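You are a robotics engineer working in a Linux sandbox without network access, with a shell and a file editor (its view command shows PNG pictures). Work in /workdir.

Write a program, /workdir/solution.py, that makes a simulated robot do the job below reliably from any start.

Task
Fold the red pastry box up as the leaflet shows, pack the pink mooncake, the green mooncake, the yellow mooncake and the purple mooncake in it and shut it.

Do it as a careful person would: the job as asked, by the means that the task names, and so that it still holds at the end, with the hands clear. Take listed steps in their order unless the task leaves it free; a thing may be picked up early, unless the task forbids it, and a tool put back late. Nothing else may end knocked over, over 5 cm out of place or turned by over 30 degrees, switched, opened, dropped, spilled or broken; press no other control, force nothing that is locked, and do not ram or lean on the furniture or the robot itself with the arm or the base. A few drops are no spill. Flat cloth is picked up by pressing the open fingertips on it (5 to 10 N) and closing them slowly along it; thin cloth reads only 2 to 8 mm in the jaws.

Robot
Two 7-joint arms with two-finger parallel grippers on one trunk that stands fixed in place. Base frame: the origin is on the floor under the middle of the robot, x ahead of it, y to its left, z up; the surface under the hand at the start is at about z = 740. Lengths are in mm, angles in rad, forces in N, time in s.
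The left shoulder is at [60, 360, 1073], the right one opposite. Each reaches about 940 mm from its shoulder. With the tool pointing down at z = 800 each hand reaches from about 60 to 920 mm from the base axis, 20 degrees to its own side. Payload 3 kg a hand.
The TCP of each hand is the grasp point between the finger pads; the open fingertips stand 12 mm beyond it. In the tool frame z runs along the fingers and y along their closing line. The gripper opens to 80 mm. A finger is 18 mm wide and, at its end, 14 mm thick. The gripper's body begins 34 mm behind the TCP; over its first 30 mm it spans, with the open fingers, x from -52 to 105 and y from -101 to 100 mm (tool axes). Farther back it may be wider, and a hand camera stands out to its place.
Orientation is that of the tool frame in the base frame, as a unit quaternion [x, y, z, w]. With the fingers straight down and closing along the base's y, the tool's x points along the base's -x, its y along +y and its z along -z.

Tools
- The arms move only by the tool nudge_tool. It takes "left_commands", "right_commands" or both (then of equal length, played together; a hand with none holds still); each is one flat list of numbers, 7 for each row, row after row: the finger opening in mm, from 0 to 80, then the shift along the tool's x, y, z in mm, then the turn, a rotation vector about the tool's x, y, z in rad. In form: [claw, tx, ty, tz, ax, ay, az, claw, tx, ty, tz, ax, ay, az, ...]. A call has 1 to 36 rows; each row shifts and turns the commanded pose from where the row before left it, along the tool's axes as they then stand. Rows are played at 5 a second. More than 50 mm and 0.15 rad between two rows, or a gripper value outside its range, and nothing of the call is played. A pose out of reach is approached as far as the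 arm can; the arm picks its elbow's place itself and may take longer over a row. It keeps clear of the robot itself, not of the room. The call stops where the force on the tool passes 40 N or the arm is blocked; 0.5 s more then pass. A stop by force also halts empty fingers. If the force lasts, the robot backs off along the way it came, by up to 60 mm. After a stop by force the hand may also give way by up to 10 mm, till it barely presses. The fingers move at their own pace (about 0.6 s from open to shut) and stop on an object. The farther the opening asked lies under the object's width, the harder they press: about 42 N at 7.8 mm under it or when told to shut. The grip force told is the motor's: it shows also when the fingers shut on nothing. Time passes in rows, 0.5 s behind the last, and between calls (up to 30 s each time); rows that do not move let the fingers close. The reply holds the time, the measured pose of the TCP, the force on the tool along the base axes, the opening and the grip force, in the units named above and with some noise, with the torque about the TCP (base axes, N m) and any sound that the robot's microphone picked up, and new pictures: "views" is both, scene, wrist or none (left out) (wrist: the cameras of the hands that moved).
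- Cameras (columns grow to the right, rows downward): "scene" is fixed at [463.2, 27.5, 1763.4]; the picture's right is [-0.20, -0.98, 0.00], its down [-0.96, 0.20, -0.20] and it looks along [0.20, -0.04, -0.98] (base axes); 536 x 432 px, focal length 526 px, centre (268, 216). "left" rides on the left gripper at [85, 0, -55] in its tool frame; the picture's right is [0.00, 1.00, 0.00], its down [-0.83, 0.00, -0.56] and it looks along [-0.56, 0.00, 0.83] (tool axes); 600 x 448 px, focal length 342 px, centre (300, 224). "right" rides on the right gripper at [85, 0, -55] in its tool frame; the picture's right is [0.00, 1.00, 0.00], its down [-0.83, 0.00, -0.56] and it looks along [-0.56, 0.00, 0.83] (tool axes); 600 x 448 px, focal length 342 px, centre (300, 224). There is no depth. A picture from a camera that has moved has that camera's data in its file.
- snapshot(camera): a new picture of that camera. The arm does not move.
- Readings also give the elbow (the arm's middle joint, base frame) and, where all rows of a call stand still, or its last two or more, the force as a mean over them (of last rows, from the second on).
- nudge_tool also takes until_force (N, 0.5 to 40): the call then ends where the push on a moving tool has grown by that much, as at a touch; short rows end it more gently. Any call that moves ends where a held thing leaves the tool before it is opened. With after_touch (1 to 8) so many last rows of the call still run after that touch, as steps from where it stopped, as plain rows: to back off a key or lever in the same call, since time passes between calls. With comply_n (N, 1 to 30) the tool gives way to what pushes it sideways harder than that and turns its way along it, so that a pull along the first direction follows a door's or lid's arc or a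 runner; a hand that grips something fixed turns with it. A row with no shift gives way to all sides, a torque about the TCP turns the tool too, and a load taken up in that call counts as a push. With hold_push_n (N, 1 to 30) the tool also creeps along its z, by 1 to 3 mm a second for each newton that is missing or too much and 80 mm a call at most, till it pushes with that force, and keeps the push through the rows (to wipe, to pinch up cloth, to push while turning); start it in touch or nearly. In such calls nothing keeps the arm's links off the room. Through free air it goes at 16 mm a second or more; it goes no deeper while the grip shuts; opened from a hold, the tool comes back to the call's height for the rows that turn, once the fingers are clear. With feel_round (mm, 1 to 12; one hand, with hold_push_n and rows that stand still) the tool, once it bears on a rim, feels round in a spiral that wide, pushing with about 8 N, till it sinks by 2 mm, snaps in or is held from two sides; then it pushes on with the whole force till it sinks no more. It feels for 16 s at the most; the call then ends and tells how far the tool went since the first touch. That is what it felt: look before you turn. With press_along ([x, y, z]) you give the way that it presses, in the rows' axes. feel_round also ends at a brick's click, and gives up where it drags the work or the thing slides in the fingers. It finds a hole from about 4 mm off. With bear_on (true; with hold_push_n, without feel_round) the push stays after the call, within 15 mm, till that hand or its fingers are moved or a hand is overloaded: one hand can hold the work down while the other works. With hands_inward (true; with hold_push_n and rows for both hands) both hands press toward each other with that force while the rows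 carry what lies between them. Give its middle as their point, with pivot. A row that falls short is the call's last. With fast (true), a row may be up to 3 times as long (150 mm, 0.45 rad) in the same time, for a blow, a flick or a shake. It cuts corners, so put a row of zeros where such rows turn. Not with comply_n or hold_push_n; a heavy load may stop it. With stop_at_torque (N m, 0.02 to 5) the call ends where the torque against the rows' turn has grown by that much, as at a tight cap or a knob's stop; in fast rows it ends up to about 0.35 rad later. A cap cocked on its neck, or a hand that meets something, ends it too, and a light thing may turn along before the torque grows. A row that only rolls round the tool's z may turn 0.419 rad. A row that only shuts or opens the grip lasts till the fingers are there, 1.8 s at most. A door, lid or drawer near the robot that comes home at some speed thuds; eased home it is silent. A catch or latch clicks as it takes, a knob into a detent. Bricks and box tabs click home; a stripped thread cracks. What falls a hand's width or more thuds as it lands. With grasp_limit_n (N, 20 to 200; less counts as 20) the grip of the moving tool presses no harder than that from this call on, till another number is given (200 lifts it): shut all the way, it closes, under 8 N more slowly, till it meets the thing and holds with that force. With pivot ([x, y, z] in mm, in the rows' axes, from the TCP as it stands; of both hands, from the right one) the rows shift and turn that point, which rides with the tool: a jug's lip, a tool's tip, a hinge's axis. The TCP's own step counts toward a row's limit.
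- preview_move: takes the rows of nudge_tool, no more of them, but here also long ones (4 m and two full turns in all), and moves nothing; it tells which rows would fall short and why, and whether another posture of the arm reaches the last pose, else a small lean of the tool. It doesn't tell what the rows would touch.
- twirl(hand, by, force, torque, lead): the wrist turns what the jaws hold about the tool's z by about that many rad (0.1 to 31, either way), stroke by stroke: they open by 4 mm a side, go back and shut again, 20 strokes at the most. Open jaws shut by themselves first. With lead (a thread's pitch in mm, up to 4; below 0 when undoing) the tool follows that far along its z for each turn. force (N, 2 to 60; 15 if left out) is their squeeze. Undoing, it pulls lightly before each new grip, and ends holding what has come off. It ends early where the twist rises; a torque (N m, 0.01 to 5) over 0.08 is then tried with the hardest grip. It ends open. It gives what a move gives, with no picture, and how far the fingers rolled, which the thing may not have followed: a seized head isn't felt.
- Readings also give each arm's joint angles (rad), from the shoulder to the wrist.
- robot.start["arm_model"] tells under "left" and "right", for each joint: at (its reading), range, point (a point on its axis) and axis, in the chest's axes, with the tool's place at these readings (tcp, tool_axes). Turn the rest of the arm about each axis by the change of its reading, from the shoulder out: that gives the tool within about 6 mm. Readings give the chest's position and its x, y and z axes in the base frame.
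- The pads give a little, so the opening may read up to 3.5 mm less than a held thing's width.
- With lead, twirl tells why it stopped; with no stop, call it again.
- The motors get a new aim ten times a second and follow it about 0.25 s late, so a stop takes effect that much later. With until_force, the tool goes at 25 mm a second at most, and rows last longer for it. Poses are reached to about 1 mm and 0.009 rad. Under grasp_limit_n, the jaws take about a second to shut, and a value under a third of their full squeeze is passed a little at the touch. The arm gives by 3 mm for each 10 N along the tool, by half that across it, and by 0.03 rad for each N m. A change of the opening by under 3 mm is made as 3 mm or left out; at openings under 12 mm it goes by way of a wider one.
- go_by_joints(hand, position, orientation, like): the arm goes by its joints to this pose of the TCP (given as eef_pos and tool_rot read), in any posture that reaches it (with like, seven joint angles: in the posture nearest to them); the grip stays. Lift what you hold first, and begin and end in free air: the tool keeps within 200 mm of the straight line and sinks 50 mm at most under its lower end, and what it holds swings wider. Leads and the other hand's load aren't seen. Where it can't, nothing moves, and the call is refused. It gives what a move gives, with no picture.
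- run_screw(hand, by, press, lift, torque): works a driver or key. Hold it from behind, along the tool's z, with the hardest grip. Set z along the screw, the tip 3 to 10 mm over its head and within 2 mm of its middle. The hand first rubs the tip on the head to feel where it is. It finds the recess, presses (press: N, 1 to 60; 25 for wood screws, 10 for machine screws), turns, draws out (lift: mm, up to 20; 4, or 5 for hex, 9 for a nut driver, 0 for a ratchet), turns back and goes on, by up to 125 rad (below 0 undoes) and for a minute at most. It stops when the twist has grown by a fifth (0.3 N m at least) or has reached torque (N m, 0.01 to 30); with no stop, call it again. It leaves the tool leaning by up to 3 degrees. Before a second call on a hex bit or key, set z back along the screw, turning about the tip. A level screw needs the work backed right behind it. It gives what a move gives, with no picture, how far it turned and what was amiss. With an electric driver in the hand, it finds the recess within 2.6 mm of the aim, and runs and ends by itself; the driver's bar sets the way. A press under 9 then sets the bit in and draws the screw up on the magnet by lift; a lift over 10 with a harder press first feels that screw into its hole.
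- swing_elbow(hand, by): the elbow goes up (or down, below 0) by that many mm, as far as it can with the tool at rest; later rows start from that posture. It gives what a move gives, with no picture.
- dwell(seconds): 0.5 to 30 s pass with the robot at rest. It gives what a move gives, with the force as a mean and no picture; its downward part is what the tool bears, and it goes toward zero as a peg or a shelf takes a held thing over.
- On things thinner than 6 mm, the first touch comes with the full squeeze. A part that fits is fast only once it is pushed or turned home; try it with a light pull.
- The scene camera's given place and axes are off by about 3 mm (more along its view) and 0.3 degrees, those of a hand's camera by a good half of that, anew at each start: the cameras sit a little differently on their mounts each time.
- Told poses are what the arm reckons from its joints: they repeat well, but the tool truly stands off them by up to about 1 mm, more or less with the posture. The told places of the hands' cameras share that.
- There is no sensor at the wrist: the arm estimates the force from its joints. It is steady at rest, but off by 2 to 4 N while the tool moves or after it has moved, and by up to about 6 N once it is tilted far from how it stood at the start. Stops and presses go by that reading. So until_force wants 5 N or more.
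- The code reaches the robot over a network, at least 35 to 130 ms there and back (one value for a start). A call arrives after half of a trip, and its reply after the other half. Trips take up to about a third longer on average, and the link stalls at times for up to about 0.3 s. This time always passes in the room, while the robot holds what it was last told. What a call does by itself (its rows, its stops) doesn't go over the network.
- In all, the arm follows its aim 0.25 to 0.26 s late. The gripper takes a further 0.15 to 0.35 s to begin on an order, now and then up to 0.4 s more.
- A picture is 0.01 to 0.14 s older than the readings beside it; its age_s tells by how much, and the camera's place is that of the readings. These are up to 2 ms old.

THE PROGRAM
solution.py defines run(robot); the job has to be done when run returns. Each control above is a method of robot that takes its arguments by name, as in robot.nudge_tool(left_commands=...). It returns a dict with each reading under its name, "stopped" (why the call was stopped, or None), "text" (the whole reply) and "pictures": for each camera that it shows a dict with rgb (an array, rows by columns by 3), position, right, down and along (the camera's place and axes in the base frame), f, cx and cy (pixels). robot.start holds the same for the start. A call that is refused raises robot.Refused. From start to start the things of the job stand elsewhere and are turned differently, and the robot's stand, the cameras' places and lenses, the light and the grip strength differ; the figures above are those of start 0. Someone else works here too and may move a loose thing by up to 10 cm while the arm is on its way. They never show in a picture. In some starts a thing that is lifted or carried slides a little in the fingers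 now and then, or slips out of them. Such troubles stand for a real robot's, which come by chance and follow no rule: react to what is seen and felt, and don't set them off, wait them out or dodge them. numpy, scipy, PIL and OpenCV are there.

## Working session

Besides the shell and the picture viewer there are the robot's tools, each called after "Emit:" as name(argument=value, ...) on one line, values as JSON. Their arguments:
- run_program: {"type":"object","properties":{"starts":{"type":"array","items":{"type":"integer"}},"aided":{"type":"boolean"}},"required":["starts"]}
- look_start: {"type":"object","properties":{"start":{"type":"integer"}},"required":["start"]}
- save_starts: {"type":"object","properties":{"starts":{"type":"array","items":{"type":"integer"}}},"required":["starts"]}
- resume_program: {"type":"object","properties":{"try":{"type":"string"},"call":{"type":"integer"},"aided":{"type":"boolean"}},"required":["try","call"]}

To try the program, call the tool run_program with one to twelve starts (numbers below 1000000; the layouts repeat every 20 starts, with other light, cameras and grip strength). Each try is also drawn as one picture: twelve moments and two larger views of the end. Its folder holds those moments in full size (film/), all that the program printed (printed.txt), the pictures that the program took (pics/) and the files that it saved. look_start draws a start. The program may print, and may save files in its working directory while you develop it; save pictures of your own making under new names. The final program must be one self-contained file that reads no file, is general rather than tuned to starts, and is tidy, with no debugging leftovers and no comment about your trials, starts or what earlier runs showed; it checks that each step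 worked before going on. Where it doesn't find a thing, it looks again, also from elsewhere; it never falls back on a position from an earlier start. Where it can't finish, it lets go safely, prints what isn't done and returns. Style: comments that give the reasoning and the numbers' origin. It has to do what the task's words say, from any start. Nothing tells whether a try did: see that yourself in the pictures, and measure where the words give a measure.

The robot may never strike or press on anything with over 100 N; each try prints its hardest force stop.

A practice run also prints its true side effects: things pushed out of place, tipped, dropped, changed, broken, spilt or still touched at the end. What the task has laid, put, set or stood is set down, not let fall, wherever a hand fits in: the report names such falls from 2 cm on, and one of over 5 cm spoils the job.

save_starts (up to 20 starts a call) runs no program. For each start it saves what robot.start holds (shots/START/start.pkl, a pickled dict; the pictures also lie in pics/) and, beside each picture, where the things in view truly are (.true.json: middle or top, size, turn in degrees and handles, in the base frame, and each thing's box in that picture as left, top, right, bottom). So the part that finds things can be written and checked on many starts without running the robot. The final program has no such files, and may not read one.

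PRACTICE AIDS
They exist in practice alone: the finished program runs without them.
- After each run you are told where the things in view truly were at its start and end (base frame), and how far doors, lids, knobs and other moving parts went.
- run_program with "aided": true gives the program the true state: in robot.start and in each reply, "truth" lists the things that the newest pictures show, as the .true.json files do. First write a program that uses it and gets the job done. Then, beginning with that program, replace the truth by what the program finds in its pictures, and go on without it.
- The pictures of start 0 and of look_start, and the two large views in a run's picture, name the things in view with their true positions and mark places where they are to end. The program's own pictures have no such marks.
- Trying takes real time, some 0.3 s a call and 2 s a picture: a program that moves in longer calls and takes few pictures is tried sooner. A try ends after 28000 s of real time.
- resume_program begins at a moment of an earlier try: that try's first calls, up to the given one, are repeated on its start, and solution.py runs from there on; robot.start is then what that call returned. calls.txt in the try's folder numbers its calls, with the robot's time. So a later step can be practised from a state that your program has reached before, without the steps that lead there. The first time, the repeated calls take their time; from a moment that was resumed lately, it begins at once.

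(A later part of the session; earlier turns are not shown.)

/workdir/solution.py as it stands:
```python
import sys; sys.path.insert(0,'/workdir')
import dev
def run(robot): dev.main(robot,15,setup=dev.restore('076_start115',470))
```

```bash
cd /workdir && cat src/f_pack.py; cat dev.py; cat whole.py
```

```text
    # --- packing

    def is_packed(self, colour):
        return (colour in self.cakes
                and np.abs(self.box.local(self.cakes[colour])[:2]).max() < SIDE_U - CAKE_RADIUS)

    def setting(self, hand, spot, z, w):
        """The pose over a spot in the tray.

        With the jaws on a diagonal the fingers find room in the corners and between the cakes.
        """
        poses = [self.box.pose((*spot, z), self.box.tool((u, v)), w) for u in (-1, 1) for v in (-1, 1)]
        return min(poses, key=lambda pose: abs(twist(hand, pose)))

    def free_spots(self, colour):
        taken = [self.box.local(self.cakes[c])[:2] for c in CAKES if c != colour and self.is_packed(c)]
        return [s for s in SPOTS if all(np.linalg.norm(s - t) > 2 * CAKE_RADIUS - 8 for t in taken)]

    def seek(self, colour):
        for u, v in ((-110, 200), (-200, 260), (-40, 280), (-110, 140)):
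            if colour in self.overview(u, v):
                return
        raise Trouble(f"the {colour} mooncake is not to be seen")

    def grasp_for(self, colour):
        """The hand that gets at the cake and the tray best, its pose round the cake, and its room."""
        cake = self.cakes[colour]
        axis, others = cake_seat(self.board, cake)[1], [p for c, p in self.cakes.items() if c != colour]
        options = []
        for hand in HANDS:
            room, pose = plan_grasp(hand, cake, axis, self.box, self.leaflet, others)
            farthest = max(stretch(hand, p, -Z) for p in (pose.p, self.box.point(0, 0, 30)))
            options.append((room - max(farthest - LONGEST_STRETCH, 0) - farthest / 20, hand, pose, room))
        return max(options, key=lambda option: option[0])[1:]

    def pick(self, colour, hand, pose):
        """Close in on the cake by sight, grip it lightly and lift it."""
        rig = self.rig
        other = HANDS[1 - HANDS.index(hand)]
        side = 1 if other == "left" else -1
        rig.travel({other: self.parked(other, side * max(side * pose.p[1], side * self.box.origin[1]))})
        for height in (80, 35, 35, 35):
            rig.travel({hand: Pose(pose.p + height * Z, *pose[1:])}, clear=70 if height > 35 else 0)
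            cake, before = self.sighting([rig.view(hand)], colour), self.cakes[colour]
            if cake is None:
                raise Trouble(f"the {colour} mooncake is not where it was")
            self.cakes[colour] = cake
            moved = np.linalg.norm(cake - before)
            if moved > 8:
                raise Trouble(f"the {colour} mooncake has moved")
            pose = Pose(cake + TIP * Z, *pose[1:])
            if height == 35 and moved < 3:
                break
        rig.move(hand, pose, step=4, until_force=7)
        # A cake dents at 7 N, and the jaws press with 20 once they are asked for 1 mm less than they
        # meet.  So the opening comes down by 0.3 at a time, each time in a stroke long enough to be
        # made as asked.  It begins at 48.6, since a cake that is met askew is wider than its 47.
        for w in np.arange(48.6, 42, -0.3):
            rig.move(hand, pose._replace(w=w + 4), pose._replace(w=w))
            if 2 < rig.squeeze(hand) < 10:
                # A first short lift, from which a cake that slips out takes no harm.
                rig.move(hand, Pose(pose.p + 6 * Z, pose.R, w), step=2)
                if 1.4 < rig.squeeze(hand) < 10:
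                    break
                rig.move(hand, pose._replace(w=w), step=3)
        else:
            rig.move(hand, pose)
            raise Trouble(f"the fingers get no hold on the {colour} mooncake")
        self.carrier, self.taken_at = hand, pose
        rig.move(hand, rig.raised(hand, CARRY_Z), step=15)
        self.check_held(colour)

    def check_held(self, colour):
        """See that the cake fills its place between the fingers; returns the picture."""
        rig, hand = self.rig, self.carrier
        view, (p, R, _) = rig.view(hand), rig.measured(hand)
        due = np.zeros(view.size, np.uint8)
        cv2.fillConvexPoly(due, cv2.convexHull(np.int32(cake_silhouette(view, p + TIP * R[:, 2]))), 1)
        if view.shows(colour)[due > 0].mean() < 0.4:
            self.carrier = None
            raise Trouble(f"the {colour} mooncake is not in the hand")
        return view

    def set_down(self, pose):
        """Lower the cake to this pose, let it go and rise."""
        rig, hand = self.rig, self.carrier
        p, R, w = pose._replace(w=rig.aim[hand].w)
        rig.move(hand, Pose(p + (rig.aim[hand].p - p) * Z, R, w), Pose(p + 10 * Z, R, w), step=12)
        rig.move(hand, Pose(p - 0.5 * Z, R, w), step=3)
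        rig.move(hand, Pose(p - 0.5 * Z, R, pose.w))
        self.carrier = None
        rig.move(hand, rig.raised(hand, 90), step=15)

    def pack(self, colour):
        rig = self.rig
        if not self.carrier:
            self.seek(colour)
            hand, pose, room = self.grasp_for(colour)
            # One that has slipped into the tray is set down anew, if the fingers fit round it.
            if self.is_packed(colour) and room < 0:
                return
            self.pick(colour, hand, pose)
        hand, spots = self.carrier, self.free_spots(colour)
        if not spots:
            raise Trouble("the tray has no free place")
        # Each hand fills its own end of the tray first.
        spot = min(spots, key=lambda s: s[1] * (-1 if hand == self.box.rear else 1) - s[0] / 10)
        rig.travel({hand: self.setting(hand, spot, CARRY_Z, rig.aim[hand].w)}, clear=CARRY_Z)
        # The cake hides much of the box now, so this look only counts if the box has been moved.
        before = self.box
        self.refit([self.check_held(colour), rig.view("scene")])
        if np.linalg.norm(self.box.origin - before.origin) < 7:
            self.box = before
        self.set_down(self.setting(hand, spot, CARD + CAKE_HEIGHT / 2, 54))
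        self.seek(colour)
        if not self.is_packed(colour):
            raise Trouble(f"the {colour} mooncake is not in the box")

    # --- shutting

    def behind_lid(self, v, z, lean):
        """Shut fingers behind the lid, by the edge of their tips that points to the tray."""
        return self.box.pose((0, v, z), self.box.tool((0, 1), (0, lean)), 0, (-FINGER_HALF, 0, TIP))

    def across_lid(self, place, lean, w):
        """The jaws along the box, by the inner edge of the fingertip nearer to the front."""
        R = self.box.tool((-1, 0), (0, lean))
        return self.box.pose((0, *place), R, w, (0, -w / 2 * np.sign(R[:, 1] @ self.box.v), TIP))

    def room_to_pack_and_shut(self):
        def poses():
            rear, front = self.box.rear, self.box.front
            return ([(h, self.setting(h, s, 14, 54)) for h in HANDS for s in SPOTS]
                    + [(front, self.wall_hold(30)), (front, self.rim_hold()), (rear, self.behind_lid(290, 35, 38)),
                       (rear, self.across_lid((10, 56), 8, 80)), (rear, self.across_lid((20, 110), 45, 80))])

        self.make_room(poses)

    def wall_hold(self, w=0, z=43):
        """The front hand round the near wall's rim, leaning out of the other hand's way."""
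        return self.box.pose((-SIDE_U, -25, z), self.box.tool((0, -1), (0, -46)), w, (0, 0, 6))

    def back_wall(self):
        """Break the back wall's crease in, lifting the lid by its near wing; the lid then stays ajar."""
        rig = self.rig

        def at(angle, w, up=0):
            # The grip lies 123 from the crease and 27 up the wing; the wrist turns along in part.
            r = 123 + min(angle / 10, 1)
            place = (2 - WING_U, END_V + r * cos(angle) - 27 * sin(angle),
                     1.5 + r * sin(angle) + 27 * cos(angle) + up)
            return self.box.pose(place, self.box.tool((0, 1), (0, -0.55 * angle)), w, (0, 0, 3))

        self.overview(creases=["back wall"])
        for colour in CAKES:
            if not self.is_packed(colour):
                self.pack(colour)
        rear, front, now = self.box.rear, self.box.front, self.box.angles["back wall"]
        # The crease is stiff enough to tip the whole tray up, so the tray is held down beside it.
        rig.travel({front: self.wall_hold(30), rear: at(now, 24)}, clear=100)
        rig.pinch(front)
        rig.move(front, self.wall_hold(z=37), step=2)
        rig.pinch(rear)
        rig.move(rear, *[at(a, 0) for a in np.linspace(now, 54, 15)])
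        rig.dwell(3)
        rig.move(rear, at(54, 20))
        rig.move(rear, at(54, 20, 40))
        rig.travel({rear: self.lookout(rear)})
        rig.unpinch(front)
        self.expect({"back wall": 15})
        self.overview(creases=["back wall"])
        if self.box.angles["back wall"] < 10:
            raise Trouble("the back wall does not stay up")

    def raise_lid(self):
        """Feel for the lid's end from behind and push the back wall upright and the lid over."""
        rig, hand = self.rig, self.box.rear
        rig.travel({hand: self.behind_lid(310, 170, 10)})
        rig.travel({hand: self.behind_lid(290, 35, 38)}, clear=0)
        for v in np.arange(287.5, 255, -2.5):
            rig.move(hand, self.behind_lid(v, 35, 38))
            held_back = rig.give(hand) @ self.box.v
            if held_back > 1.5:
                break
        else:
            raise Trouble("the lid's end was not felt")
        # The end touches the finger's slanting back, `up` from its tip and 207.5 from the crease.
        tip, finger = np.array([v + held_back - END_V, 33.5]), np.array([sin(38), cos(38)])
        up = -tip @ finger + np.sqrt((tip @ finger) ** 2 - tip @ tip + 207.5 ** 2)
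        start = np.degrees(np.arctan2(*(tip + up * finger)[::-1]))

        def at(wall, bend, r, lean):
            """The fingertip r along the lid, the back wall at `wall` and the lid bent by `bend`."""
            lid = wall + bend
            slope = max(lid, 90 - lean)
            return self.behind_lid(
                END_V + WALL * cos(wall) + LID * cos(lid) + 1.5 * sin(lid) - (LID - r) * cos(slope),
                1.5 + WALL * sin(wall) + LID * sin(lid) - 1.5 * cos(lid) - (LID - r) * sin(slope), lean)

        rig.move(hand, *[at(a, min(8, a - start + 3), np.interp(a, [start, 50, 60, 88], [LID - up, 128, 128, 96]),
                            np.interp(a, [45, 75], [38, 48])) for a in np.linspace(start, 90, 16)[1:]])
        rig.move(hand, *[at(90, bend, 96, np.interp(bend, [20, 50], [48, 40])) for bend in range(11, 51, 3)])

    def lower_lid(self):
        """One finger presses the lid down, its mate keeps the back wall up; the other hand tucks the flap."""
        rig, box = self.rig, self.box
        rear, front = box.rear, box.front

        def on_lid(ajar, r):
            return np.array([END_V - r * cos(ajar) + 1.5 * sin(ajar), RIM + 0.2 + r * sin(ajar) + 1.5 * cos(ajar)])

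        def clamp(ajar, gap=0.3):
            """One fingertip behind the back wall, 47 high, and the other one, 80 away, on the lid."""
            heel, way = np.array([END_V + 1.5 + gap, 47.0]), np.array([-cos(ajar), sin(ajar)])
            off = on_lid(ajar, 0) - heel
            toe = on_lid(ajar, -off @ way + np.sqrt((off @ way) ** 2 - off @ off + 80 ** 2))
            return self.across_lid(toe, np.degrees(np.arctan2(toe[1] - heel[1], heel[0] - toe[0])), 80)

        def tucking(v, z):
            return box.pose((0, v, z), box.tool((0, -1), (0, -38)), 60, (-FINGER_HALF, 0, TIP))

        # The hand leans less than the lid while it opens, so that the heel passes over the crease.
        rig.move(rear, self.across_lid(on_lid(40, 87), 40, 0))
        rig.move(rear, *[self.across_lid(on_lid(40, 87 - 3 * k), 40 - 1.6 * k, 16 * k) for k in (1, 2, 3, 4, 5, 5)])
        rig.move(rear, clamp(40, 6), clamp(40, 4), clamp(38, 2), clamp(35, 1.5), clamp(33, 1), step=5)
        rig.move(front, self.rim_hold(61), tucking(-100, 80), tucking(-112, 90), step=10)
        rig.move(rear, *[clamp(ajar) for ajar in np.linspace(31, 20, 6)])
        # At 20 the flap's end hangs just over the front wall: it is pushed in and goes down behind it.
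        rig.move(front, tucking(-85, 88), tucking(-65, 84), step=4)
        rig.play({front: [tucking(-65 - 0.65 * k, 84 - 3.1 * k) for k in range(1, 6)],
                  rear: [clamp(20 - 1.3 * k) for k in range(1, 6)]})
        rig.move(rear, clamp(12), clamp(10.5), clamp(9.5))
        rig.move(front, tucking(-82, 72), tucking(-115, 85), step=6)
        rig.move(rear, *[clamp(ajar) for ajar in np.linspace(8, -1.8, 8)])
        rig.dwell(4)
        rig.move(rear, clamp(0, 2), clamp(3, 4), step=2)
        rig.move(rear, rig.raised(rear, 75), step=5)

    def shut(self):
        if self.box.angles["lid"]:
            raise Trouble("the lid has sprung open")
        self.pin(self.box.front, self.rim_hold, 22)
        self.raise_lid()
        self.expect({"back wall": 88, "lid": 92, "flap": 87})
        self.lower_lid()
        self.rig.dwell(5)
        self.look(HANDS, ["lid"])
        if self.box.angles["lid"] < 85:
            raise Trouble("the lid does not stay shut")

    # --- the whole

    def let_go(self):
        """Take both hands up and off the work.  Jaws that pinch card open first; a cake stays held."""
        rig = self.rig
        for hand in HANDS:
            now = rig.measured(hand)
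            w = 24 if 1.5 < now.w < 20 else rig.aim[hand].w
            rig.move(hand, *[Pose(now.p + Z, rig.aim[hand].R, w)] * 4, step=10)
            rig.move(hand, rig.raised(hand, CARRY_Z if hand == self.carrier else 120), step=12)

    def give_up(self):
        """Put a cake that is still held back where it was taken, and clear the hands."""
        with suppress(Trouble):
            if self.carrier:
                p, R, _ = self.taken_at
                self.rig.travel({self.carrier: Pose(p + 70 * Z, R, self.rig.aim[self.carrier].w)})
                self.set_down(self.taken_at)
        with suppress(Trouble):
            self.rig.travel({h: self.parked(h) for h in HANDS}, clear=120)

    def steps(self):
        yield "looking the table over", self.survey
        for side in (-1, 1):
            yield f"the {SIDE_NAME[side]} side wall", partial(self.side_wall, side)
        yield "the front ears", partial(self.ears, -1)
        yield "the back ears", partial(self.ears, 1)
        yield "the front wall", self.front_wall
        yield "setting the back ears", self.set_back_ears
        for side in (-1, 1):
            yield f"the {SIDE_NAME[side]} lid wing", partial(self.wing, side)
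        yield "the lid's flap", self.lid_flap
        yield "placing the box for packing", self.room_to_pack_and_shut
        for colour in CAKES:
            yield f"packing the {colour} mooncake", partial(self.pack, colour)
        yield "the back wall", self.back_wall
        yield "shutting the lid", self.shut

    def attempt(self, name, step):
        """Do a step; after a mishap it starts again, with a fresh look at how things stand."""
        for _ in range(4):
            try:
                step()
                return True
            except Trouble as trouble:
                print(f"{name}: {trouble}")
                with suppress(Trouble):
                    self.let_go()
        return False


def run(robot):
    job = Job(robot)
    steps = list(job.steps())
    for done, (name, step) in enumerate(steps):
        if not job.attempt(name, step):
            job.give_up()
            print("Not done:", ", ".join(name for name, _ in steps[done:]))
            return
    print("The box is folded, packed and shut.")
"""dev wrapper: proxy robot that logs, saves views with truth"""
import sys,pickle,inspect,numpy as np,os
np.set_printoptions(precision=1,suppress=True,linewidth=200)
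def log(*a):
    with open('log.txt','a') as f: f.write(' '.join(str(x) for x in a)+'\n')
def ii(x): return ','.join('%d'%round(a) for a in x)
SH={'inner wall':'IW','wall top':'WT','front wall':'FW','left lid wing':'lW','right lid wing':'rW','right front ear':'rFE','left front ear':'lFE','right back ear':'rBE','left back ear':'lBE','lid flap':'FL','lid':'LID','back wall':'BW','right side':'rS','left side':'lS'}
KNOWN={'stops so far','stopped','text','t','chest position','chest axes','pictures','truth','heard','taken'}
class Proxy:
    def __init__(s,robot,save=True):
        s.r=robot; s.start=robot.start; s.Refused=robot.Refused; s.T={}; s.now={}; s.old={}; s.n=0; s.rig=None; s.save=save; s.note(robot.start); s.age={}
    def note(s,rep):
        s.now={}
        for t in rep.get('truth') or []:
            n=t['name'].replace('red pastry box','').strip(); n=SH.get(n,n or 'box'); s.T[n]=t; s.now[n]=t
    def state(s):
        o=[]
        for k in SH.values():
            if k in s.now and abs(s.now[k]['now']-s.old.get(k,0))>1.9: s.old[k]=s.now[k]['now']; o.append(f"{k}={s.old[k]:.0f}")
        b=s.now.get('box')
        if b:
            q=np.array([*b['centre'],b['yaw']%360,b['tilt']])
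            if abs(q-s.old.get('box',0)).max()>1: s.old['box']=q; o.append('box=%.0f,%.0f,%.0f,%.0f,t%.0f'%tuple(q))
        for k,t in s.now.items():
            if k.endswith('mooncake') and 'goal' not in k:
                q=np.array([*t['centre'],t['tilt']])
                if abs(q-s.old.get(k,0)).max()>2: s.old[k]=q; o.append(k[:2]+'=%.0f,%.0f,%.0f,t%.0f'%tuple(q))
        return ' '.join(o)
    def pose(s):
        """true x,y,heading from the newest truth"""
        N=s.now
        if 'box' not in N: return None
        t=N['box']; a=np.radians(t['yaw']); A=[(0,0)];B=[t['centre'][:2]]
        flat=abs(N.get('BW',{'now':9})['now'])<2
        for n,q,ok in (('FW',(0,-81.5),1),('BW',(0,81.5),1),('rS',(76.5,0),1),('lS',(-76.5,0),1),('LID',(0,134.7),flat),('FL',(0,287.6),flat)):
            if n in N and ok: A.append(q);B.append(N[n]['pivot'][:2])
        A=np.array(A)@[1,1j];B=np.array(B)@[1,1j]
        r=((B-B.mean())*np.conj(A-A.mean())).sum()+3000*np.exp(1j*a); r/=abs(r); o=B.mean()-r*A.mean()
        return np.array([o.real,o.imag,np.degrees(np.angle(r))+90])
    def where(s):
        o=[]; f=sys._getframe(2)
        while f:
            if f.f_code.co_filename.endswith('box.py') and f.f_code.co_name not in ('play','move','run','view','<listcomp>','<lambda>','attempt','<dictcomp>'): o.append((f.f_code.co_name,f.f_lineno))
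            f=f.f_back
        return '<'.join(n for n,_ in o[:2])+(':%d'%o[0][1] if o else '')
    def __getattr__(s,name):
        def call(**kw):
            rep=getattr(s.r,name)(**kw); s.n+=1
            if name=='preview_move': return rep
            s.note(rep); o=f"{s.n} {s.where()} t{rep.get('t',0):.0f}"
            if name=='snapshot':
                o+=' '+kw['camera']
                if s.save: pickle.dump(dict(cam=kw['camera'],pic=rep['pictures'][kw['camera']],truth=s.now,pose=s.pose(),where=s.where(),read={k:v for k,v in rep.items() if k[:4] in('left','righ')}),open(f'v{s.n:03d}.pkl','wb'))
            for h in ('left','right') if name!='snapshot' else ():
                F=np.array(rep[h+'_wrist_force']); moved=h+'_commands' in kw
                if s.rig and name!='snapshot' and (moved or np.linalg.norm(F)>8):
                    o+=f" {h[0] if moved else '('+h[0]} e{ii(np.array(rep[h+'_eef_pos'])-s.rig.aim[h].p)} F{ii(F)}"
                    if moved and (rep[h+'_grasp_force']>.5 and s.rig.aim[h].w>1 or abs(rep[h+'_width']-s.rig.aim[h].w)>1): o+=f" w{rep[h+'_width']}/{rep[h+'_grasp_force']}"
            for k in rep:
                if k not in KNOWN and k[:4] not in ('left','righ'): o+=f' {k}={rep[k]}'
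            if rep.get('heard'): o+=' heard='+rep['heard']
            if rep['stopped']: o+=' STOP '+rep['stopped'][:100]
            log(o,'|',s.state())
            return rep
        return call
def load(robot,save=True):
    M={'__name__':'box'}; src=open('/workdir/box.py').read().replace('    return (shift[best], turn[best]) if','    globals()["LACK"]=(lack[stay],np.flatnonzero(spare[stay]<0)); return (shift[best], turn[best]) if'); exec(compile(src,'/workdir/box.py','exec'),M)
    P=Proxy(robot,save); init=M['Rig'].__init__
    def new(self,r): init(self,r); P.rig=self
    M['Rig'].__init__=new; M['print']=lambda *a:(log('PRINT',*a),print(*a)); M['log']=log; M['P']=P
    return M,P
def true_angles(P,box):
    far='r' if np.cos(np.radians(P.T['box']['yaw']))>0 else 'l'; near='l' if far=='r' else 'r'
    N={'front wall':'FW','wall top':'WT','inner wall':'IW','back wall':'BW','lid':'LID','flap':'FL'}
    for s,k in (('near',near),('far',far)): N.update({s+' wall':k+'S',s+' wing':k+'W',s+' front ear':k+'FE',s+' back ear':k+'BE'})
    return {n:P.T[k]['now'] for n,k in N.items() if k in P.T}
def main(robot,first=0,last=99,setup=None,tries=None):
    M,P=load(robot); Job=M['Job']; refit=Job.refit; plan=M['plan_place']
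    def refit2(self,views,creases=()):
        b0=self.box; r=refit(self,views,creases); tp=P.pose(); o='FIT moved %.1f'%np.linalg.norm(b0.origin-self.box.origin)
        if tp is not None:
            e=self.box.place-tp; A=true_angles(P,self.box); o+=' err %.1f,%.1f,%.1f '%(e[0],e[1],M['wrapped'](e[2]))
            o+=' '.join('%s %.0f(%.0f)'%(c,self.box.angles[c],A.get(c,-999)) for c in creases)
        else: o+=' '+' '.join('%s %.0f'%(c,self.box.angles[c]) for c in creases)
        log(o); pickle.dump(dict(place=self.box.place,angles=self.box.angles,mounts=self.rig.mounts,board=self.board.place,leaflet=self.leaflet.place,cakes=self.cakes),open(f's{P.n:03d}.pkl','wb'))
        return r
    def plan2(*a,**k):
        r=plan(*a,**k); log('PLAN',r and '%.0f,%.0f,%.0fdeg'%(r[0].real,r[0].imag,np.degrees(r[1])),'lack',*M['LACK']); return r
    Job.refit=refit2; M['plan_place']=plan2
    job=Job(P)
    if setup: setup(M,P,job)
    for i,(name,step) in list(enumerate(job.steps()))[first:last]:
        log('STEP',i,name,'call',P.n)
        if not job.attempt(name,step): log('FAILED',name); break
        if i==0: log('FIT survey err',job.box.place-P.pose() if P.pose() is not None else '', 'leaflet',job.board.local(job.leaflet.origin),list(job.cakes))
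    else: log('DONE')
    P.snapshot(camera='scene')
def restore(run,n):
    def setup(M,P,job):
        import glob
        f=[f for f in sorted(glob.glob(f'/workdir/runs/{run}/s[0-9]*.pkl')) if int(f[-7:-4])<=n][-1]; S=pickle.load(open(f,'rb'))
        job.box=M['Box'](*S['place'],S['angles']); job.board=M['Frame'](*S['board']); job.leaflet=M['Frame'](*S['leaflet']); job.cakes=S['cakes']; P.n=n
        for c in S['mounts']: job.rig.mounts[c][:]=S['mounts'][c]
        for h in M['HANDS']: job.rig.aim[h]=job.rig.measured(h)._replace(w=float(np.clip(round(job.rig.measured(h).w),0,80)))
    return setup
import sys; sys.path.insert(0,'/workdir')
import dev
def run(robot): dev.main(robot)
```

```bash
cd /workdir && ./mk && cp whole.py solution.py && ls runs | tail -12
```

```text
075_start117
075_start118
076_start110
076_start111
076_start112
076_start115
076_start117
077_start111
078_start111
079_start115
080_start115
081_start115
```

Emit:
run_program(starts=[110,111,112,117], aided=true)

```text
start 110: the program ran to its end; ended at 1027 s after 550 calls; force stops 4, the hardest at 42 N; side effects: none; picture: runs/082_start110/film.png
truly, at the start (base frame, mm): red pastry box middle [514.0, 243.0, 750.0], turned 179.0 degrees; pink mooncake middle [430.0, 537.0, 759.0], turned 33.0 degrees; red pastry box inside top [514.0, 241.0, 752.0], turned 179.0 degrees; green mooncake middle [442.0, -214.0, 760.0], turned 21.0 degrees; yellow mooncake middle [674.0, 424.0, 760.0], turned 56.0 degrees; purple mooncake middle [571.0, -209.0, 760.0], turned 93.0 degrees; red pastry box right front ear middle [413.0, 352.0, 750.0], turned to -0.0 degrees (shut 90.0, open 0.0); red pastry box front wall middle [516.0, 351.0, 750.0], turned to -0.0 degrees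 (shut 90.0, open 0.0); red pastry box wall top middle [517.0, 381.0, 750.0], turned to 0.0 degrees (shut 90.0, open 0.0); red pastry box inner wall middle [517.0, 410.0, 750.0], turned to 0.0 degrees (shut 90.0, open 0.0); red pastry box right side middle [411.0, 245.0, 750.0], turned to -0.0 degrees (shut 90.0, open 0.0); red pastry box left front ear middle [619.0, 349.0, 750.0], turned to -0.0 degrees (shut 90.0, open 0.0); red pastry box left side middle [618.0, 241.0, 750.0], turned to -0.0 degrees (shut 90.0, open 0.0); red pastry box right lid wing middle [418.0, 30.0, 750.0], turned to 0.0 degrees (shut 90.0, open 0.0); red pastry box right back ear middle [410.0, 137.0, 750.0], turned to 0.0 degrees (shut 90.0, open 0.0); red pastry box lid flap middle [509.0, -67.0, 750.0], turned to 0.0 degrees (shut 90.0, open 0.0)
truly, at the end (base frame, mm): red pastry box middle [514.0, 218.0, 750.0], turned -177.0 degrees; pink mooncake middle [537.0, 246.0, 763.0], turned 82.0 degrees; red pastry box inside top [514.0, 217.0, 752.0], turned -177.0 degrees; green mooncake middle [486.0, 241.0, 763.0], turned 80.0 degrees; yellow mooncake middle [544.0, 188.0, 763.0], turned 14.0 degrees; purple mooncake middle [491.0, 186.0, 763.0], turned 172.0 degrees; red pastry box right lid wing middle [453.0, 11.0, 807.0], turned to 91.1 degrees (shut 90.0, open 0.0); red pastry box right side middle [438.0, 214.0, 777.0], turned to 90.6 degrees (shut 90.0, open 0.0); red pastry box wall top middle [510.0, 297.0, 804.0], turned to 89.5 degrees (shut 90.0, open 0.0); red pastry box right back ear middle [471.0, 139.0, 777.0], turned to 93.3 degrees (shut 90.0, open 0.0); red pastry box lid middle [525.0, 12.0, 787.0], turned to -2.0 degrees (shut 90.0, open 0.0); red pastry box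 front wall middle [510.0, 300.0, 777.0], turned to 89.5 degrees (shut 90.0, open 0.0); red pastry box back wall middle [520.0, 111.0, 758.0], turned to 17.4 degrees (shut 90.0, open 0.0); maple pastry board middle [514.0, 148.0, 744.0], turned -91.0 degrees; red pastry box left back ear middle [565.0, 144.0, 776.0], turned to 93.6 degrees (shut 90.0, open 0.0); red pastry box lid flap middle [529.0, -62.0, 829.0], turned to 72.9 degrees (shut 90.0, open 0.0)
truly, parts that move: red pastry box right front ear turns from 90 (shut) to 0 (open) degrees: -0 at the start, -49.9 to 143.2 on the way, 89.6 at the end; red pastry box front wall turns from 90 (shut) to 0 (open) degrees: -0 at the start, -1.2 to 90.7 on the way, 89.5 at the end; red pastry box wall top turns from 90 (shut) to 0 (open) degrees: 0 at the start, -0.1 to 97.7 on the way, 89.5 at the end; red pastry box inner wall turns from 90 (shut) to 0 (open) degrees: 0 at the start, 0 to 109.4 on the way, 89.7 at the end; red pastry box right side turns from 90 (shut) to 0 (open) degrees: -0 at the start, -0 to 154.7 on the way, 90.6 at the end; red pastry box left front ear turns from 90 (shut) to 0 (open) degrees: -0 at the start, -12.9 to 142.5 on the way, 89.6 at the end; red pastry box left side turns from 90 (shut) to 0 (open) degrees: -0 at the start, -0 to 150.4 on the way, 91.4 at the end; red pastry box right lid wing turns from 90 (shut) to 0 (open) degrees: 0 at the start, 0 to 164.4 on the way, 91.1 at the end
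the near side wall: stopped in row 4 (left hand): the force on the tool passed its limit at 40 N (the readings are from after the stop); the commanded pose is now the measured one
the near side wall: stopped in row 4 (left hand): the force on the tool passed its limit at 40 N (the readings are from after the stop); the commanded pose is now the measured one
the near side wall: stopped in row 6 (left hand): the force on the tool passed its limit at 42 N (the readings are from after the stop); the commanded pose is now the measured one
the near lid wing: stopped in row 4 (left hand): the force on the tool passed its limit at 40 N (the readings are from after the stop); the commanded pose is now the measured one
the back wall: the right hand did not get where it was sent
the back wall: the right hand did not get where it was sent
the back wall: the right hand did not get where it was sent
the back wall: the right hand did not get where it was sent

start 111: the program ran to its end; ended at 969 s after 508 calls; force stops 1, the hardest at 44 N; side effects: none; picture: runs/082_start111/film.png
truly, at the start (base frame, mm): red pastry box middle [592.0, 276.0, 750.0], turned 179.0 degrees; pink mooncake middle [494.0, 531.0, 760.0], turned -163.0 degrees; red pastry box inside top [592.0, 274.0, 752.0], turned 179.0 degrees; green mooncake middle [595.0, -204.0, 759.0], turned 23.0 degrees; yellow mooncake middle [735.0, 465.0, 760.0], turned -164.0 degrees; purple mooncake middle [749.0, -154.0, 759.0], turned 172.0 degrees; red pastry box lid flap middle [587.0, -34.0, 750.0], turned to 0.0 degrees (shut 90.0, open 0.0); red pastry box wall top middle [594.0, 414.0, 750.0], turned to 0.0 degrees (shut 90.0, open 0.0); red pastry box inner wall middle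 [594.0, 443.0, 750.0], turned to 0.0 degrees (shut 90.0, open 0.0); red pastry box lid middle [588.0, 64.0, 750.0], turned to 0.0 degrees (shut 90.0, open 0.0); red pastry box front wall middle [593.0, 384.0, 750.0], turned to -0.0 degrees (shut 90.0, open 0.0); red pastry box right front ear middle [490.0, 385.0, 750.0], turned to -0.0 degrees (shut 90.0, open 0.0); red pastry box left lid wing middle [681.0, 59.0, 750.0], turned to 0.0 degrees (shut 90.0, open 0.0); red pastry box right lid wing middle [496.0, 62.0, 750.0], turned to 0.0 degrees (shut 90.0, open 0.0); red pastry box left front ear middle [696.0, 381.0, 750.0], turned to -0.0 degrees (shut 90.0, open 0.0); red pastry box right side middle [489.0, 277.0, 750.0], turned to -0.0 degrees (shut 90.0, open 0.0)
truly, at the end (base frame, mm): red pastry box middle [521.0, 213.0, 750.0], turned 180.0 degrees; red pastry box wall top middle [521.0, 291.0, 804.0], turned to 90.4 degrees (shut 90.0, open 0.0); red pastry box front wall middle [521.0, 294.0, 777.0], turned to 89.5 degrees (shut 90.0, open 0.0); red pastry box lid flap middle [521.0, 283.0, 779.0], turned to 86.7 degrees (shut 90.0, open 0.0); red pastry box inner wall middle [521.0, 287.0, 777.0], turned to 88.9 degrees (shut 90.0, open 0.0); red pastry box lid middle [521.0, 206.0, 802.0], turned to 93.1 degrees (shut 90.0, open 0.0); red pastry box right lid wing middle [449.0, 209.0, 782.0], turned to 90.3 degrees (shut 90.0, open 0.0); red pastry box right side middle [444.0, 213.0, 777.0], turned to 89.9 degrees (shut 90.0, open 0.0); red pastry box left lid wing middle [591.0, 209.0, 782.0], turned to 94.2 degrees (shut 90.0, open 0.0); red pastry box left side middle [597.0, 213.0, 777.0], turned to 91.4 degrees (shut 90.0, open 0.0);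 red pastry box back wall middle [521.0, 130.0, 777.0], turned to 87.9 degrees (shut 90.0, open 0.0); maple pastry board middle [591.0, 182.0, 744.0], turned -91.0 degrees; pastry box leaflet middle [906.0, 183.0, 873.0], turned -88.0 degrees
truly, parts that move: red pastry box lid flap turns from 90 (shut) to 0 (open) degrees: 0 at the start, -0.1 to 128 on the way, 86.7 at the end; red pastry box wall top turns from 90 (shut) to 0 (open) degrees: 0 at the start, -0.1 to 97.9 on the way, 90.4 at the end; red pastry box inner wall turns from 90 (shut) to 0 (open) degrees: 0 at the start, 0 to 109.1 on the way, 88.9 at the end; red pastry box lid turns from 90 (shut) to 0 (open) degrees: 0 at the start, -6.3 to 93.2 on the way, 93.1 at the end; red pastry box front wall turns from 90 (shut) to 0 (open) degrees: -0 at the start, -0.1 to 90.7 on the way, 89.5 at the end; red pastry box right front ear turns from 90 (shut) to 0 (open) degrees: -0 at the start, -56.5 to 143.9 on the way, 89.6 at the end; red pastry box left lid wing turns from 90 (shut) to 0 (open) degrees: 0 at the start, 0 to 160.8 on the way, 94.2 at the end; red pastry box right lid wing turns from 90 (shut) to 0 (open) degrees: 0 at the start, 0 to 161.5 on the way, 90.3 at the end
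the near side wall: stopped in row 3 (left hand): the force on the tool passed its limit at 44 N (the readings are from after the stop); the commanded pose is now the measured one

start 112: the program ran to its end; ended at 966 s after 503 calls; force stops 3, the hardest at 40 N; side effects: none; picture: runs/082_start112/film.png
truly, at the start (base frame, mm): red pastry box middle [480.0, 186.0, 750.0], turned 180.0 degrees; pink mooncake middle [455.0, 484.0, 757.0], turned -133.0 degrees; red pastry box inside top [480.0, 184.0, 752.0], turned 180.0 degrees; green mooncake middle [387.0, -182.0, 760.0], turned 68.0 degrees; yellow mooncake middle [649.0, 396.0, 758.0], turned 156.0 degrees; purple mooncake middle [635.0, 1.0, 760.0], turned 177.0 degrees; red pastry box wall top middle [481.0, 324.0, 750.0], turned to -0.0 degrees (shut 90.0, open 0.0); red pastry box inner wall middle [481.0, 354.0, 750.0], turned to 0.0 degrees (shut 90.0, open 0.0); red pastry box right front ear middle [377.0, 294.0, 750.0], turned to -0.0 degrees (shut 90.0, open 0.0); red pastry box front wall middle [480.0, 294.0, 750.0], turned to -0.0 degrees (shut 90.0, open 0.0); red pastry box right side middle [376.0, 187.0, 750.0], turned to -0.0 degrees (shut 90.0, open 0.0); red pastry box left front ear middle [583.0, 293.0, 750.0], turned to -0.0 degrees (shut 90.0, open 0.0); red pastry box right lid wing middle [386.0, -28.0, 750.0], turned to 0.0 degrees (shut 90.0, open 0.0); red pastry box lid middle [478.0, -25.0, 750.0], turned to 0.0 degrees (shut 90.0, open 0.0); red pastry box lid flap middle [477.0, -123.0, 750.0], turned to 0.0 degrees (shut 90.0, open 0.0); red pastry box left side middle [583.0, 185.0, 750.0], turned to -0.0 degrees (shut 90.0, open 0.0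)
truly, at the end (base frame, mm): red pastry box wall top middle [495.0, 237.0, 803.0], turned to 91.0 degrees (shut 90.0, open 0.0); red pastry box front wall middle [495.0, 241.0, 777.0], turned to 89.5 degrees (shut 90.0, open 0.0); red pastry box inner wall middle [495.0, 234.0, 777.0], turned to 88.2 degrees (shut 90.0, open 0.0); red pastry box lid flap middle [495.0, 229.0, 778.0], turned to 86.4 degrees (shut 90.0, open 0.0); red pastry box lid middle [495.0, 152.0, 802.0], turned to 93.5 degrees (shut 90.0, open 0.0); red pastry box right lid wing middle [423.0, 155.0, 781.0], turned to 90.3 degrees (shut 90.0, open 0.0); red pastry box right side middle [419.0, 159.0, 777.0], turned to 90.4 degrees (shut 90.0, open 0.0); red pastry box left lid wing middle [566.0, 155.0, 781.0], turned to 92.7 degrees (shut 90.0, open 0.0); red pastry box left side middle [571.0, 159.0, 777.0], turned to 91.4 degrees (shut 90.0, open 0.0); red pastry box back wall middle [495.0, 76.0, 777.0], turned to 88.0 degrees (shut 90.0, open 0.0); maple pastry board middle [479.0, 92.0, 744.0], turned -90.0 degrees; pastry box leaflet middle [852.0, 158.0, 873.0], turned -97.0 degrees
truly, parts that move: red pastry box wall top turns from 90 (shut) to 0 (open) degrees: -0 at the start, -0.1 to 97.9 on the way, 91 at the end; red pastry box inner wall turns from 90 (shut) to 0 (open) degrees: 0 at the start, 0 to 109.6 on the way, 88.2 at the end; red pastry box right front ear turns from 90 (shut) to 0 (open) degrees: -0 at the start, -50.9 to 145.1 on the way, 89.6 at the end; red pastry box front wall turns from 90 (shut) to 0 (open) degrees: -0 at the start, -0.7 to 90.6 on the way, 89.5 at the end; red pastry box right side turns from 90 (shut) to 0 (open) degrees: -0 at the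 start, -0 to 154.9 on the way, 90.4 at the end; red pastry box left front ear turns from 90 (shut) to 0 (open) degrees: -0 at the start, -15.4 to 143 on the way, 89.6 at the end; red pastry box right lid wing turns from 90 (shut) to 0 (open) degrees: 0 at the start, 0 to 163.5 on the way, 90.3 at the end; red pastry box lid turns from 90 (shut) to 0 (open) degrees: 0 at the start, -4.8 to 93.5 on the way, 93.5 at the end
the near side wall: stopped in row 4 (left hand): the force on the tool passed its limit at 40 N (the readings are from after the stop); the commanded pose is now the measured one
the near side wall: stopped in row 4 (left hand): the force on the tool passed its limit at 40 N (the readings are from after the stop); the commanded pose is now the measured one
the near side wall: stopped in row 4 (left hand): the force on the tool passed its limit at 40 N (the readings are from after the stop); the commanded pose is now the measured one
packing the yellow mooncake: the yellow mooncake has moved

start 117: the program ran to its end; ended at 899 s after 483 calls; force stops 0; side effects: mooncake yellow broken; picture: runs/082_start117/film.png
truly, at the start (base frame, mm): red pastry box middle [500.0, -10.0, 750.0], turned -178.0 degrees; pink mooncake middle [438.0, 289.0, 757.0], turned 159.0 degrees; red pastry box inside top [500.0, -12.0, 752.0], turned -178.0 degrees; green mooncake middle [460.0, -394.0, 760.0], turned 86.0 degrees; yellow mooncake middle [627.0, 223.0, 760.0], turned -49.0 degrees; purple mooncake middle [647.0, -348.0, 760.0], turned -125.0 degrees; red pastry box left lid wing middle [600.0, -221.0, 750.0], turned to 0.0 degrees (shut 90.0, open 0.0); red pastry box lid middle [507.0, -221.0, 750.0], turned to 0.0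 degrees (shut 90.0, open 0.0); red pastry box lid flap middle [511.0, -319.0, 750.0], turned to 0.0 degrees (shut 90.0, open 0.0); red pastry box left back ear middle [607.0, -114.0, 750.0], turned to 0.0 degrees (shut 90.0, open 0.0); red pastry box back wall middle [504.0, -118.0, 750.0], turned to -0.0 degrees (shut 90.0, open 0.0); red pastry box right lid wing middle [415.0, -228.0, 750.0], turned to 0.0 degrees (shut 90.0, open 0.0); maple pastry board middle [503.0, -104.0, 744.0], turned -88.0 degrees; red pastry box inner wall middle [494.0, 157.0, 750.0], turned to 0.0 degrees (shut 90.0, open 0.0); red pastry box wall top middle [495.0, 128.0, 750.0], turned to -0.0 degrees (shut 90.0, open 0.0); pastry box leaflet middle [824.0, -129.0, 873.0], turned -97.0 degrees
truly, at the end (base frame, mm): red pastry box middle [480.0, 27.0, 750.0], turned -174.0 degrees; red pastry box wall top middle [472.0, 105.0, 804.0], turned to 89.4 degrees (shut 90.0, open 0.0); red pastry box front wall middle [471.0, 108.0, 777.0], turned to 89.5 degrees (shut 90.0, open 0.0); red pastry box inner wall middle [472.0, 101.0, 777.0], turned to 89.8 degrees (shut 90.0, open 0.0); red pastry box lid flap middle [473.0, 97.0, 776.0], turned to 85.6 degrees (shut 90.0, open 0.0); red pastry box lid middle [481.0, 20.0, 801.0], turned to 94.2 degrees (shut 90.0, open 0.0); red pastry box right lid wing middle [409.0, 15.0, 780.0], turned to 90.4 degrees (shut 90.0, open 0.0); red pastry box right side middle [404.0, 19.0, 777.0], turned to 90.2 degrees (shut 90.0, open 0.0); red pastry box left lid wing middle [551.0, 30.0, 780.0], turned to 93.4 degrees (shut 90.0, open 0.0); red pastry box left side middle [556.0, 35.0, 777.0], turned to 91.4 degrees (shut 90.0, open 0.0); red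 pastry box back wall middle [489.0, -55.0, 777.0], turned to 88.0 degrees (shut 90.0, open 0.0); maple pastry board middle [504.0, -104.0, 744.0], turned -88.0 degrees; pastry box leaflet middle [824.0, -129.0, 873.0], turned -97.0 degrees
truly, parts that move: red pastry box left lid wing turns from 90 (shut) to 0 (open) degrees: 0 at the start, 0 to 159.4 on the way, 93.4 at the end; red pastry box lid turns from 90 (shut) to 0 (open) degrees: 0 at the start, -5.2 to 94.2 on the way, 94.2 at the end; red pastry box lid flap turns from 90 (shut) to 0 (open) degrees: 0 at the start, -0.1 to 128.4 on the way, 85.6 at the end; red pastry box left back ear turns from 90 (shut) to 0 (open) degrees: 0 at the start, -29.2 to 160.5 on the way, 92.9 at the end; red pastry box back wall turns from 90 (shut) to 0 (open) degrees: -0 at the start, -1.4 to 90.6 on the way, 88 at the end; red pastry box right lid wing turns from 90 (shut) to 0 (open) degrees: 0 at the start, 0 to 163.5 on the way, 90.4 at the end; red pastry box inner wall turns from 90 (shut) to 0 (open) degrees: 0 at the start, 0 to 109 on the way, 89.8 at the end; red pastry box wall top turns from 90 (shut) to 0 (open) degrees: -0 at the start, -0.1 to 97.9 on the way, 89.4 at the end
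packing the green mooncake: the green mooncake has moved
```

```bash
cd /workdir; cat st lg; W=170 ./st 082_start110 1 45; echo ------; W=170 ./st 082_start112 1 30
```

```text
#!/bin/bash
# st run step [lines]: the log of one step
d=$(ls -d /workdir/runs/$1* | tail -1); echo $d
awk -v s="STEP $2 " 'index($0,"STEP ")==1{p=(index($0,s)==1)} p' $d/log.txt | sed "s, stops so far=[^|]*N,," | grep -v "t0 \(left\|right\|scene\) | $" | sed 's/; the commanded pose.*| /| /; s/stopped in row.*STOP/STOP/' | cut -c1-${W:-150} | tail -n +${F:-1} | head -${3:-200}
#!/bin/bash
for d in $(ls -d /workdir/runs/*/ | sort | tail -${1:-1}); do echo $d; cut -c1-${W:-200} $d/log.txt | grep -E "${G:-.}"; tail -5 $d/printed.txt; done
/workdir/runs/082_start110
STEP 1 the near side wall call 10
11 travel<overview:624 t19 l e0,0,0 F-1,1,0 r e1,0,0 F1,0,0 | 
FIT moved 0.5 err -0.3,0.6,0.1 
PLAN None lack 0.0 []
14 travel<pin:624 t24 l e-1,-1,0 F-1,1,-1 r e2,0,0 F1,-2,-1 | 
15 hold<pin:634 t25 r e0,1,0 F1,-2,0 | 
16 hold<pin:637 t26 r e2,2,10 F-2,-2,20 | 
17 hold<pin:639 t27 r e4,2,13 F4,1,24 | 
FIT moved 0.5 err 0.2,0.3,-0.1 
19 travel<feel_edge:624 t32 l e0,-1,0 F0,1,1 (r e4,2,13 F4,1,25 | 
20 feel_edge<prise:949 t33 l e0,-1,2 F-2,0,5 (r e4,2,13 F4,1,24 | 
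21 feel_edge<prise:959 t34 l e-7,0,1 F0,0,1 stopped in row 4 (left hand)=the force on the tool passed its limit at 40 N (the readings are from after the stop)| box=516,24
PRINT the near side wall: stopped in row 4 (left hand): the force on the tool passed its limit at 40 N (the readings are from after the stop); the commanded pose is now t
22 let_go:1482 t37 l e-2,0,0 F0,0,0 | 
23 let_go:1483 t39 l e-2,0,0 F0,0,1 | 
24 let_go:1482 t40 r e1,0,-1 F2,-3,0 | 
25 let_go:1483 t43 r e0,0,-1 F2,-1,0 | 
26 travel<overview:624 t47 l e0,-1,-1 F0,-1,0 r e1,0,0 F2,0,-2 | 
FIT moved 1.5 err -0.5,0.2,-0.1 
PLAN None lack 0.0 []
29 travel<pin:624 t53 l e-1,1,0 F0,-1,1 r e1,1,0 F0,-2,-1 | 
30 hold<pin:634 t54 r e1,0,1 F1,-1,-1 | 
31 hold<pin:637 t55 r e2,1,10 F-2,-2,20 | 
32 hold<pin:639 t55 r e4,2,13 F3,1,24 | 
FIT moved 0.2 err -0.3,0.1,-0.1 
34 travel<feel_edge:624 t59 l e0,0,0 F1,-1,1 (r e4,2,13 F3,1,24 | 
35 feel_edge<prise:949 t61 l e-1,0,2 F0,1,3 (r e4,2,13 F3,1,24 | 
36 feel_edge<prise:959 t62 l e-10,1,1 F-1,0,0 stopped in row 4 (left hand)=the force on the tool passed its limit at 40 N (the readings are from after the stop)| 
PRINT the near side wall: stopped in row 4 (left hand): the force on the tool passed its limit at 40 N (the readings are from after the stop); the commanded pose is now t
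37 let_go:1482 t63 l e1,0,-1 F-1,0,-1 | 
38 let_go:1483 t66 l e0,0,-1 F1,0,0 | 
39 let_go:1482 t67 r e1,0,-1 F2,-2,-1 | 
40 let_go:1483 t70 r e1,0,-2 F0,-1,-1 | 
41 travel<overview:624 t74 l e-1,0,1 F1,0,0 r e1,0,0 F0,0,0 | 
FIT moved 0.7 err -0.5,0.4,0.0 
PLAN None lack 0.0 []
44 travel<pin:624 t79 l e-1,-1,0 F0,1,0 r e2,0,0 F1,-2,0 | 
45 hold<pin:634 t80 r e0,0,0 F2,-1,0 | 
46 hold<pin:637 t81 r e2,1,10 F0,-2,20 | 
47 hold<pin:639 t82 r e3,2,13 F1,0,26 | 
FIT moved 0.4 err -0.0,0.3,-0.0 
49 travel<feel_edge:624 t86 l e-2,0,1 F0,1,1 (r e3,2,13 F1,0,26 | 
50 feel_edge<prise:949 t88 l e-1,0,2 F-1,-1,6 (r e3,2,13 F2,0,26 | 
51 feel_edge<prise:959 t89 l e-4,0,0 F1,1,1 w6.8/1.5 stopped in row 6 (left hand)=the force on the tool passed its limit at 42 N (the readings are from after the stop)| b
PRINT the near side wall: stopped in row 6 (left hand): the force on the tool passed its limit at 42 N (the readings are from after the stop); the commanded pose is now t
------
/workdir/runs/082_start112
STEP 1 the near side wall call 10
11 travel<overview:624 t20 l e-1,-1,0 F0,-1,0 r e1,0,1 F-2,-2,-1 | 
FIT moved 0.3 err -0.7,-0.1,-0.1 
PLAN None lack 0.0 []
14 travel<pin:624 t26 l e0,1,1 F1,0,0 r e1,0,0 F-3,0,-1 | 
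15 hold<pin:634 t27 r e1,0,0 F-1,-1,0 | 
16 hold<pin:637 t28 r e2,1,10 F-4,0,24 | 
17 hold<pin:639 t29 r e5,1,11 F3,1,25 | 
FIT moved 0.5 err -0.7,-0.7,0.0 
19 travel<feel_edge:624 t33 l e-1,0,-1 F-1,0,2 (r e5,1,11 F3,2,25 | 
20 feel_edge<prise:949 t34 l e-1,0,2 F-2,0,1 w10.1/0.0 stopped in row 4 (left hand)=the force on the tool passed its limit at 40 N (the readings are from after the stop)|
PRINT the near side wall: stopped in row 4 (left hand): the force on the tool passed its limit at 40 N (the readings are from after the stop); the commanded pose is now t
21 let_go:1482 t36 l e-1,0,0 F-1,0,0 | box=486,184,751,179,t0
22 let_go:1483 t38 l e0,-1,0 F0,0,0 | 
23 let_go:1482 t40 r e1,0,-1 F-1,-1,1 | 
24 let_go:1483 t42 r e1,0,-1 F-1,-1,-3 | 
25 travel<overview:624 t47 l e-2,0,0 F0,0,-1 r e0,0,1 F0,2,-1 | 
FIT moved 6.6 err -0.5,0.3,0.1 
PLAN None lack 0.0 []
28 travel<pin:624 t53 l e0,0,1 F-2,-1,1 r e1,-1,-1 F0,-1,-3 | 
29 hold<pin:634 t54 r e0,0,1 F0,-1,1 | 
30 hold<pin:637 t55 r e1,1,10 F0,0,21 | 
31 hold<pin:639 t56 r e3,2,12 F0,0,27 | 
FIT moved 0.6 err -0.4,-0.2,0.0 
33 travel<feel_edge:624 t60 l e-1,1,-2 F0,-1,2 (r e3,2,12 F0,0,27 | 
34 feel_edge<prise:949 t61 l e0,-1,2 F1,0,5 (r e3,2,12 F0,0,28 | 
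35 feel_edge<prise:959 t62 l e-7,-1,1 F0,0,0 w9.0/0.1 stopped in row 4 (left hand)=the force on the tool passed its limit at 40 N (the readings are from after the stop)| 
PRINT the near side wall: stopped in row 4 (left hand): the force on the tool passed its limit at 40 N (the readings are from after the stop); the commanded pose is now t
36 let_go:1482 t64 l e-1,0,-1 F-1,0,0 | box=495,182,751,178,t0
37 let_go:1483 t66 l e-1,-1,-1 F0,-1,0 | 
```

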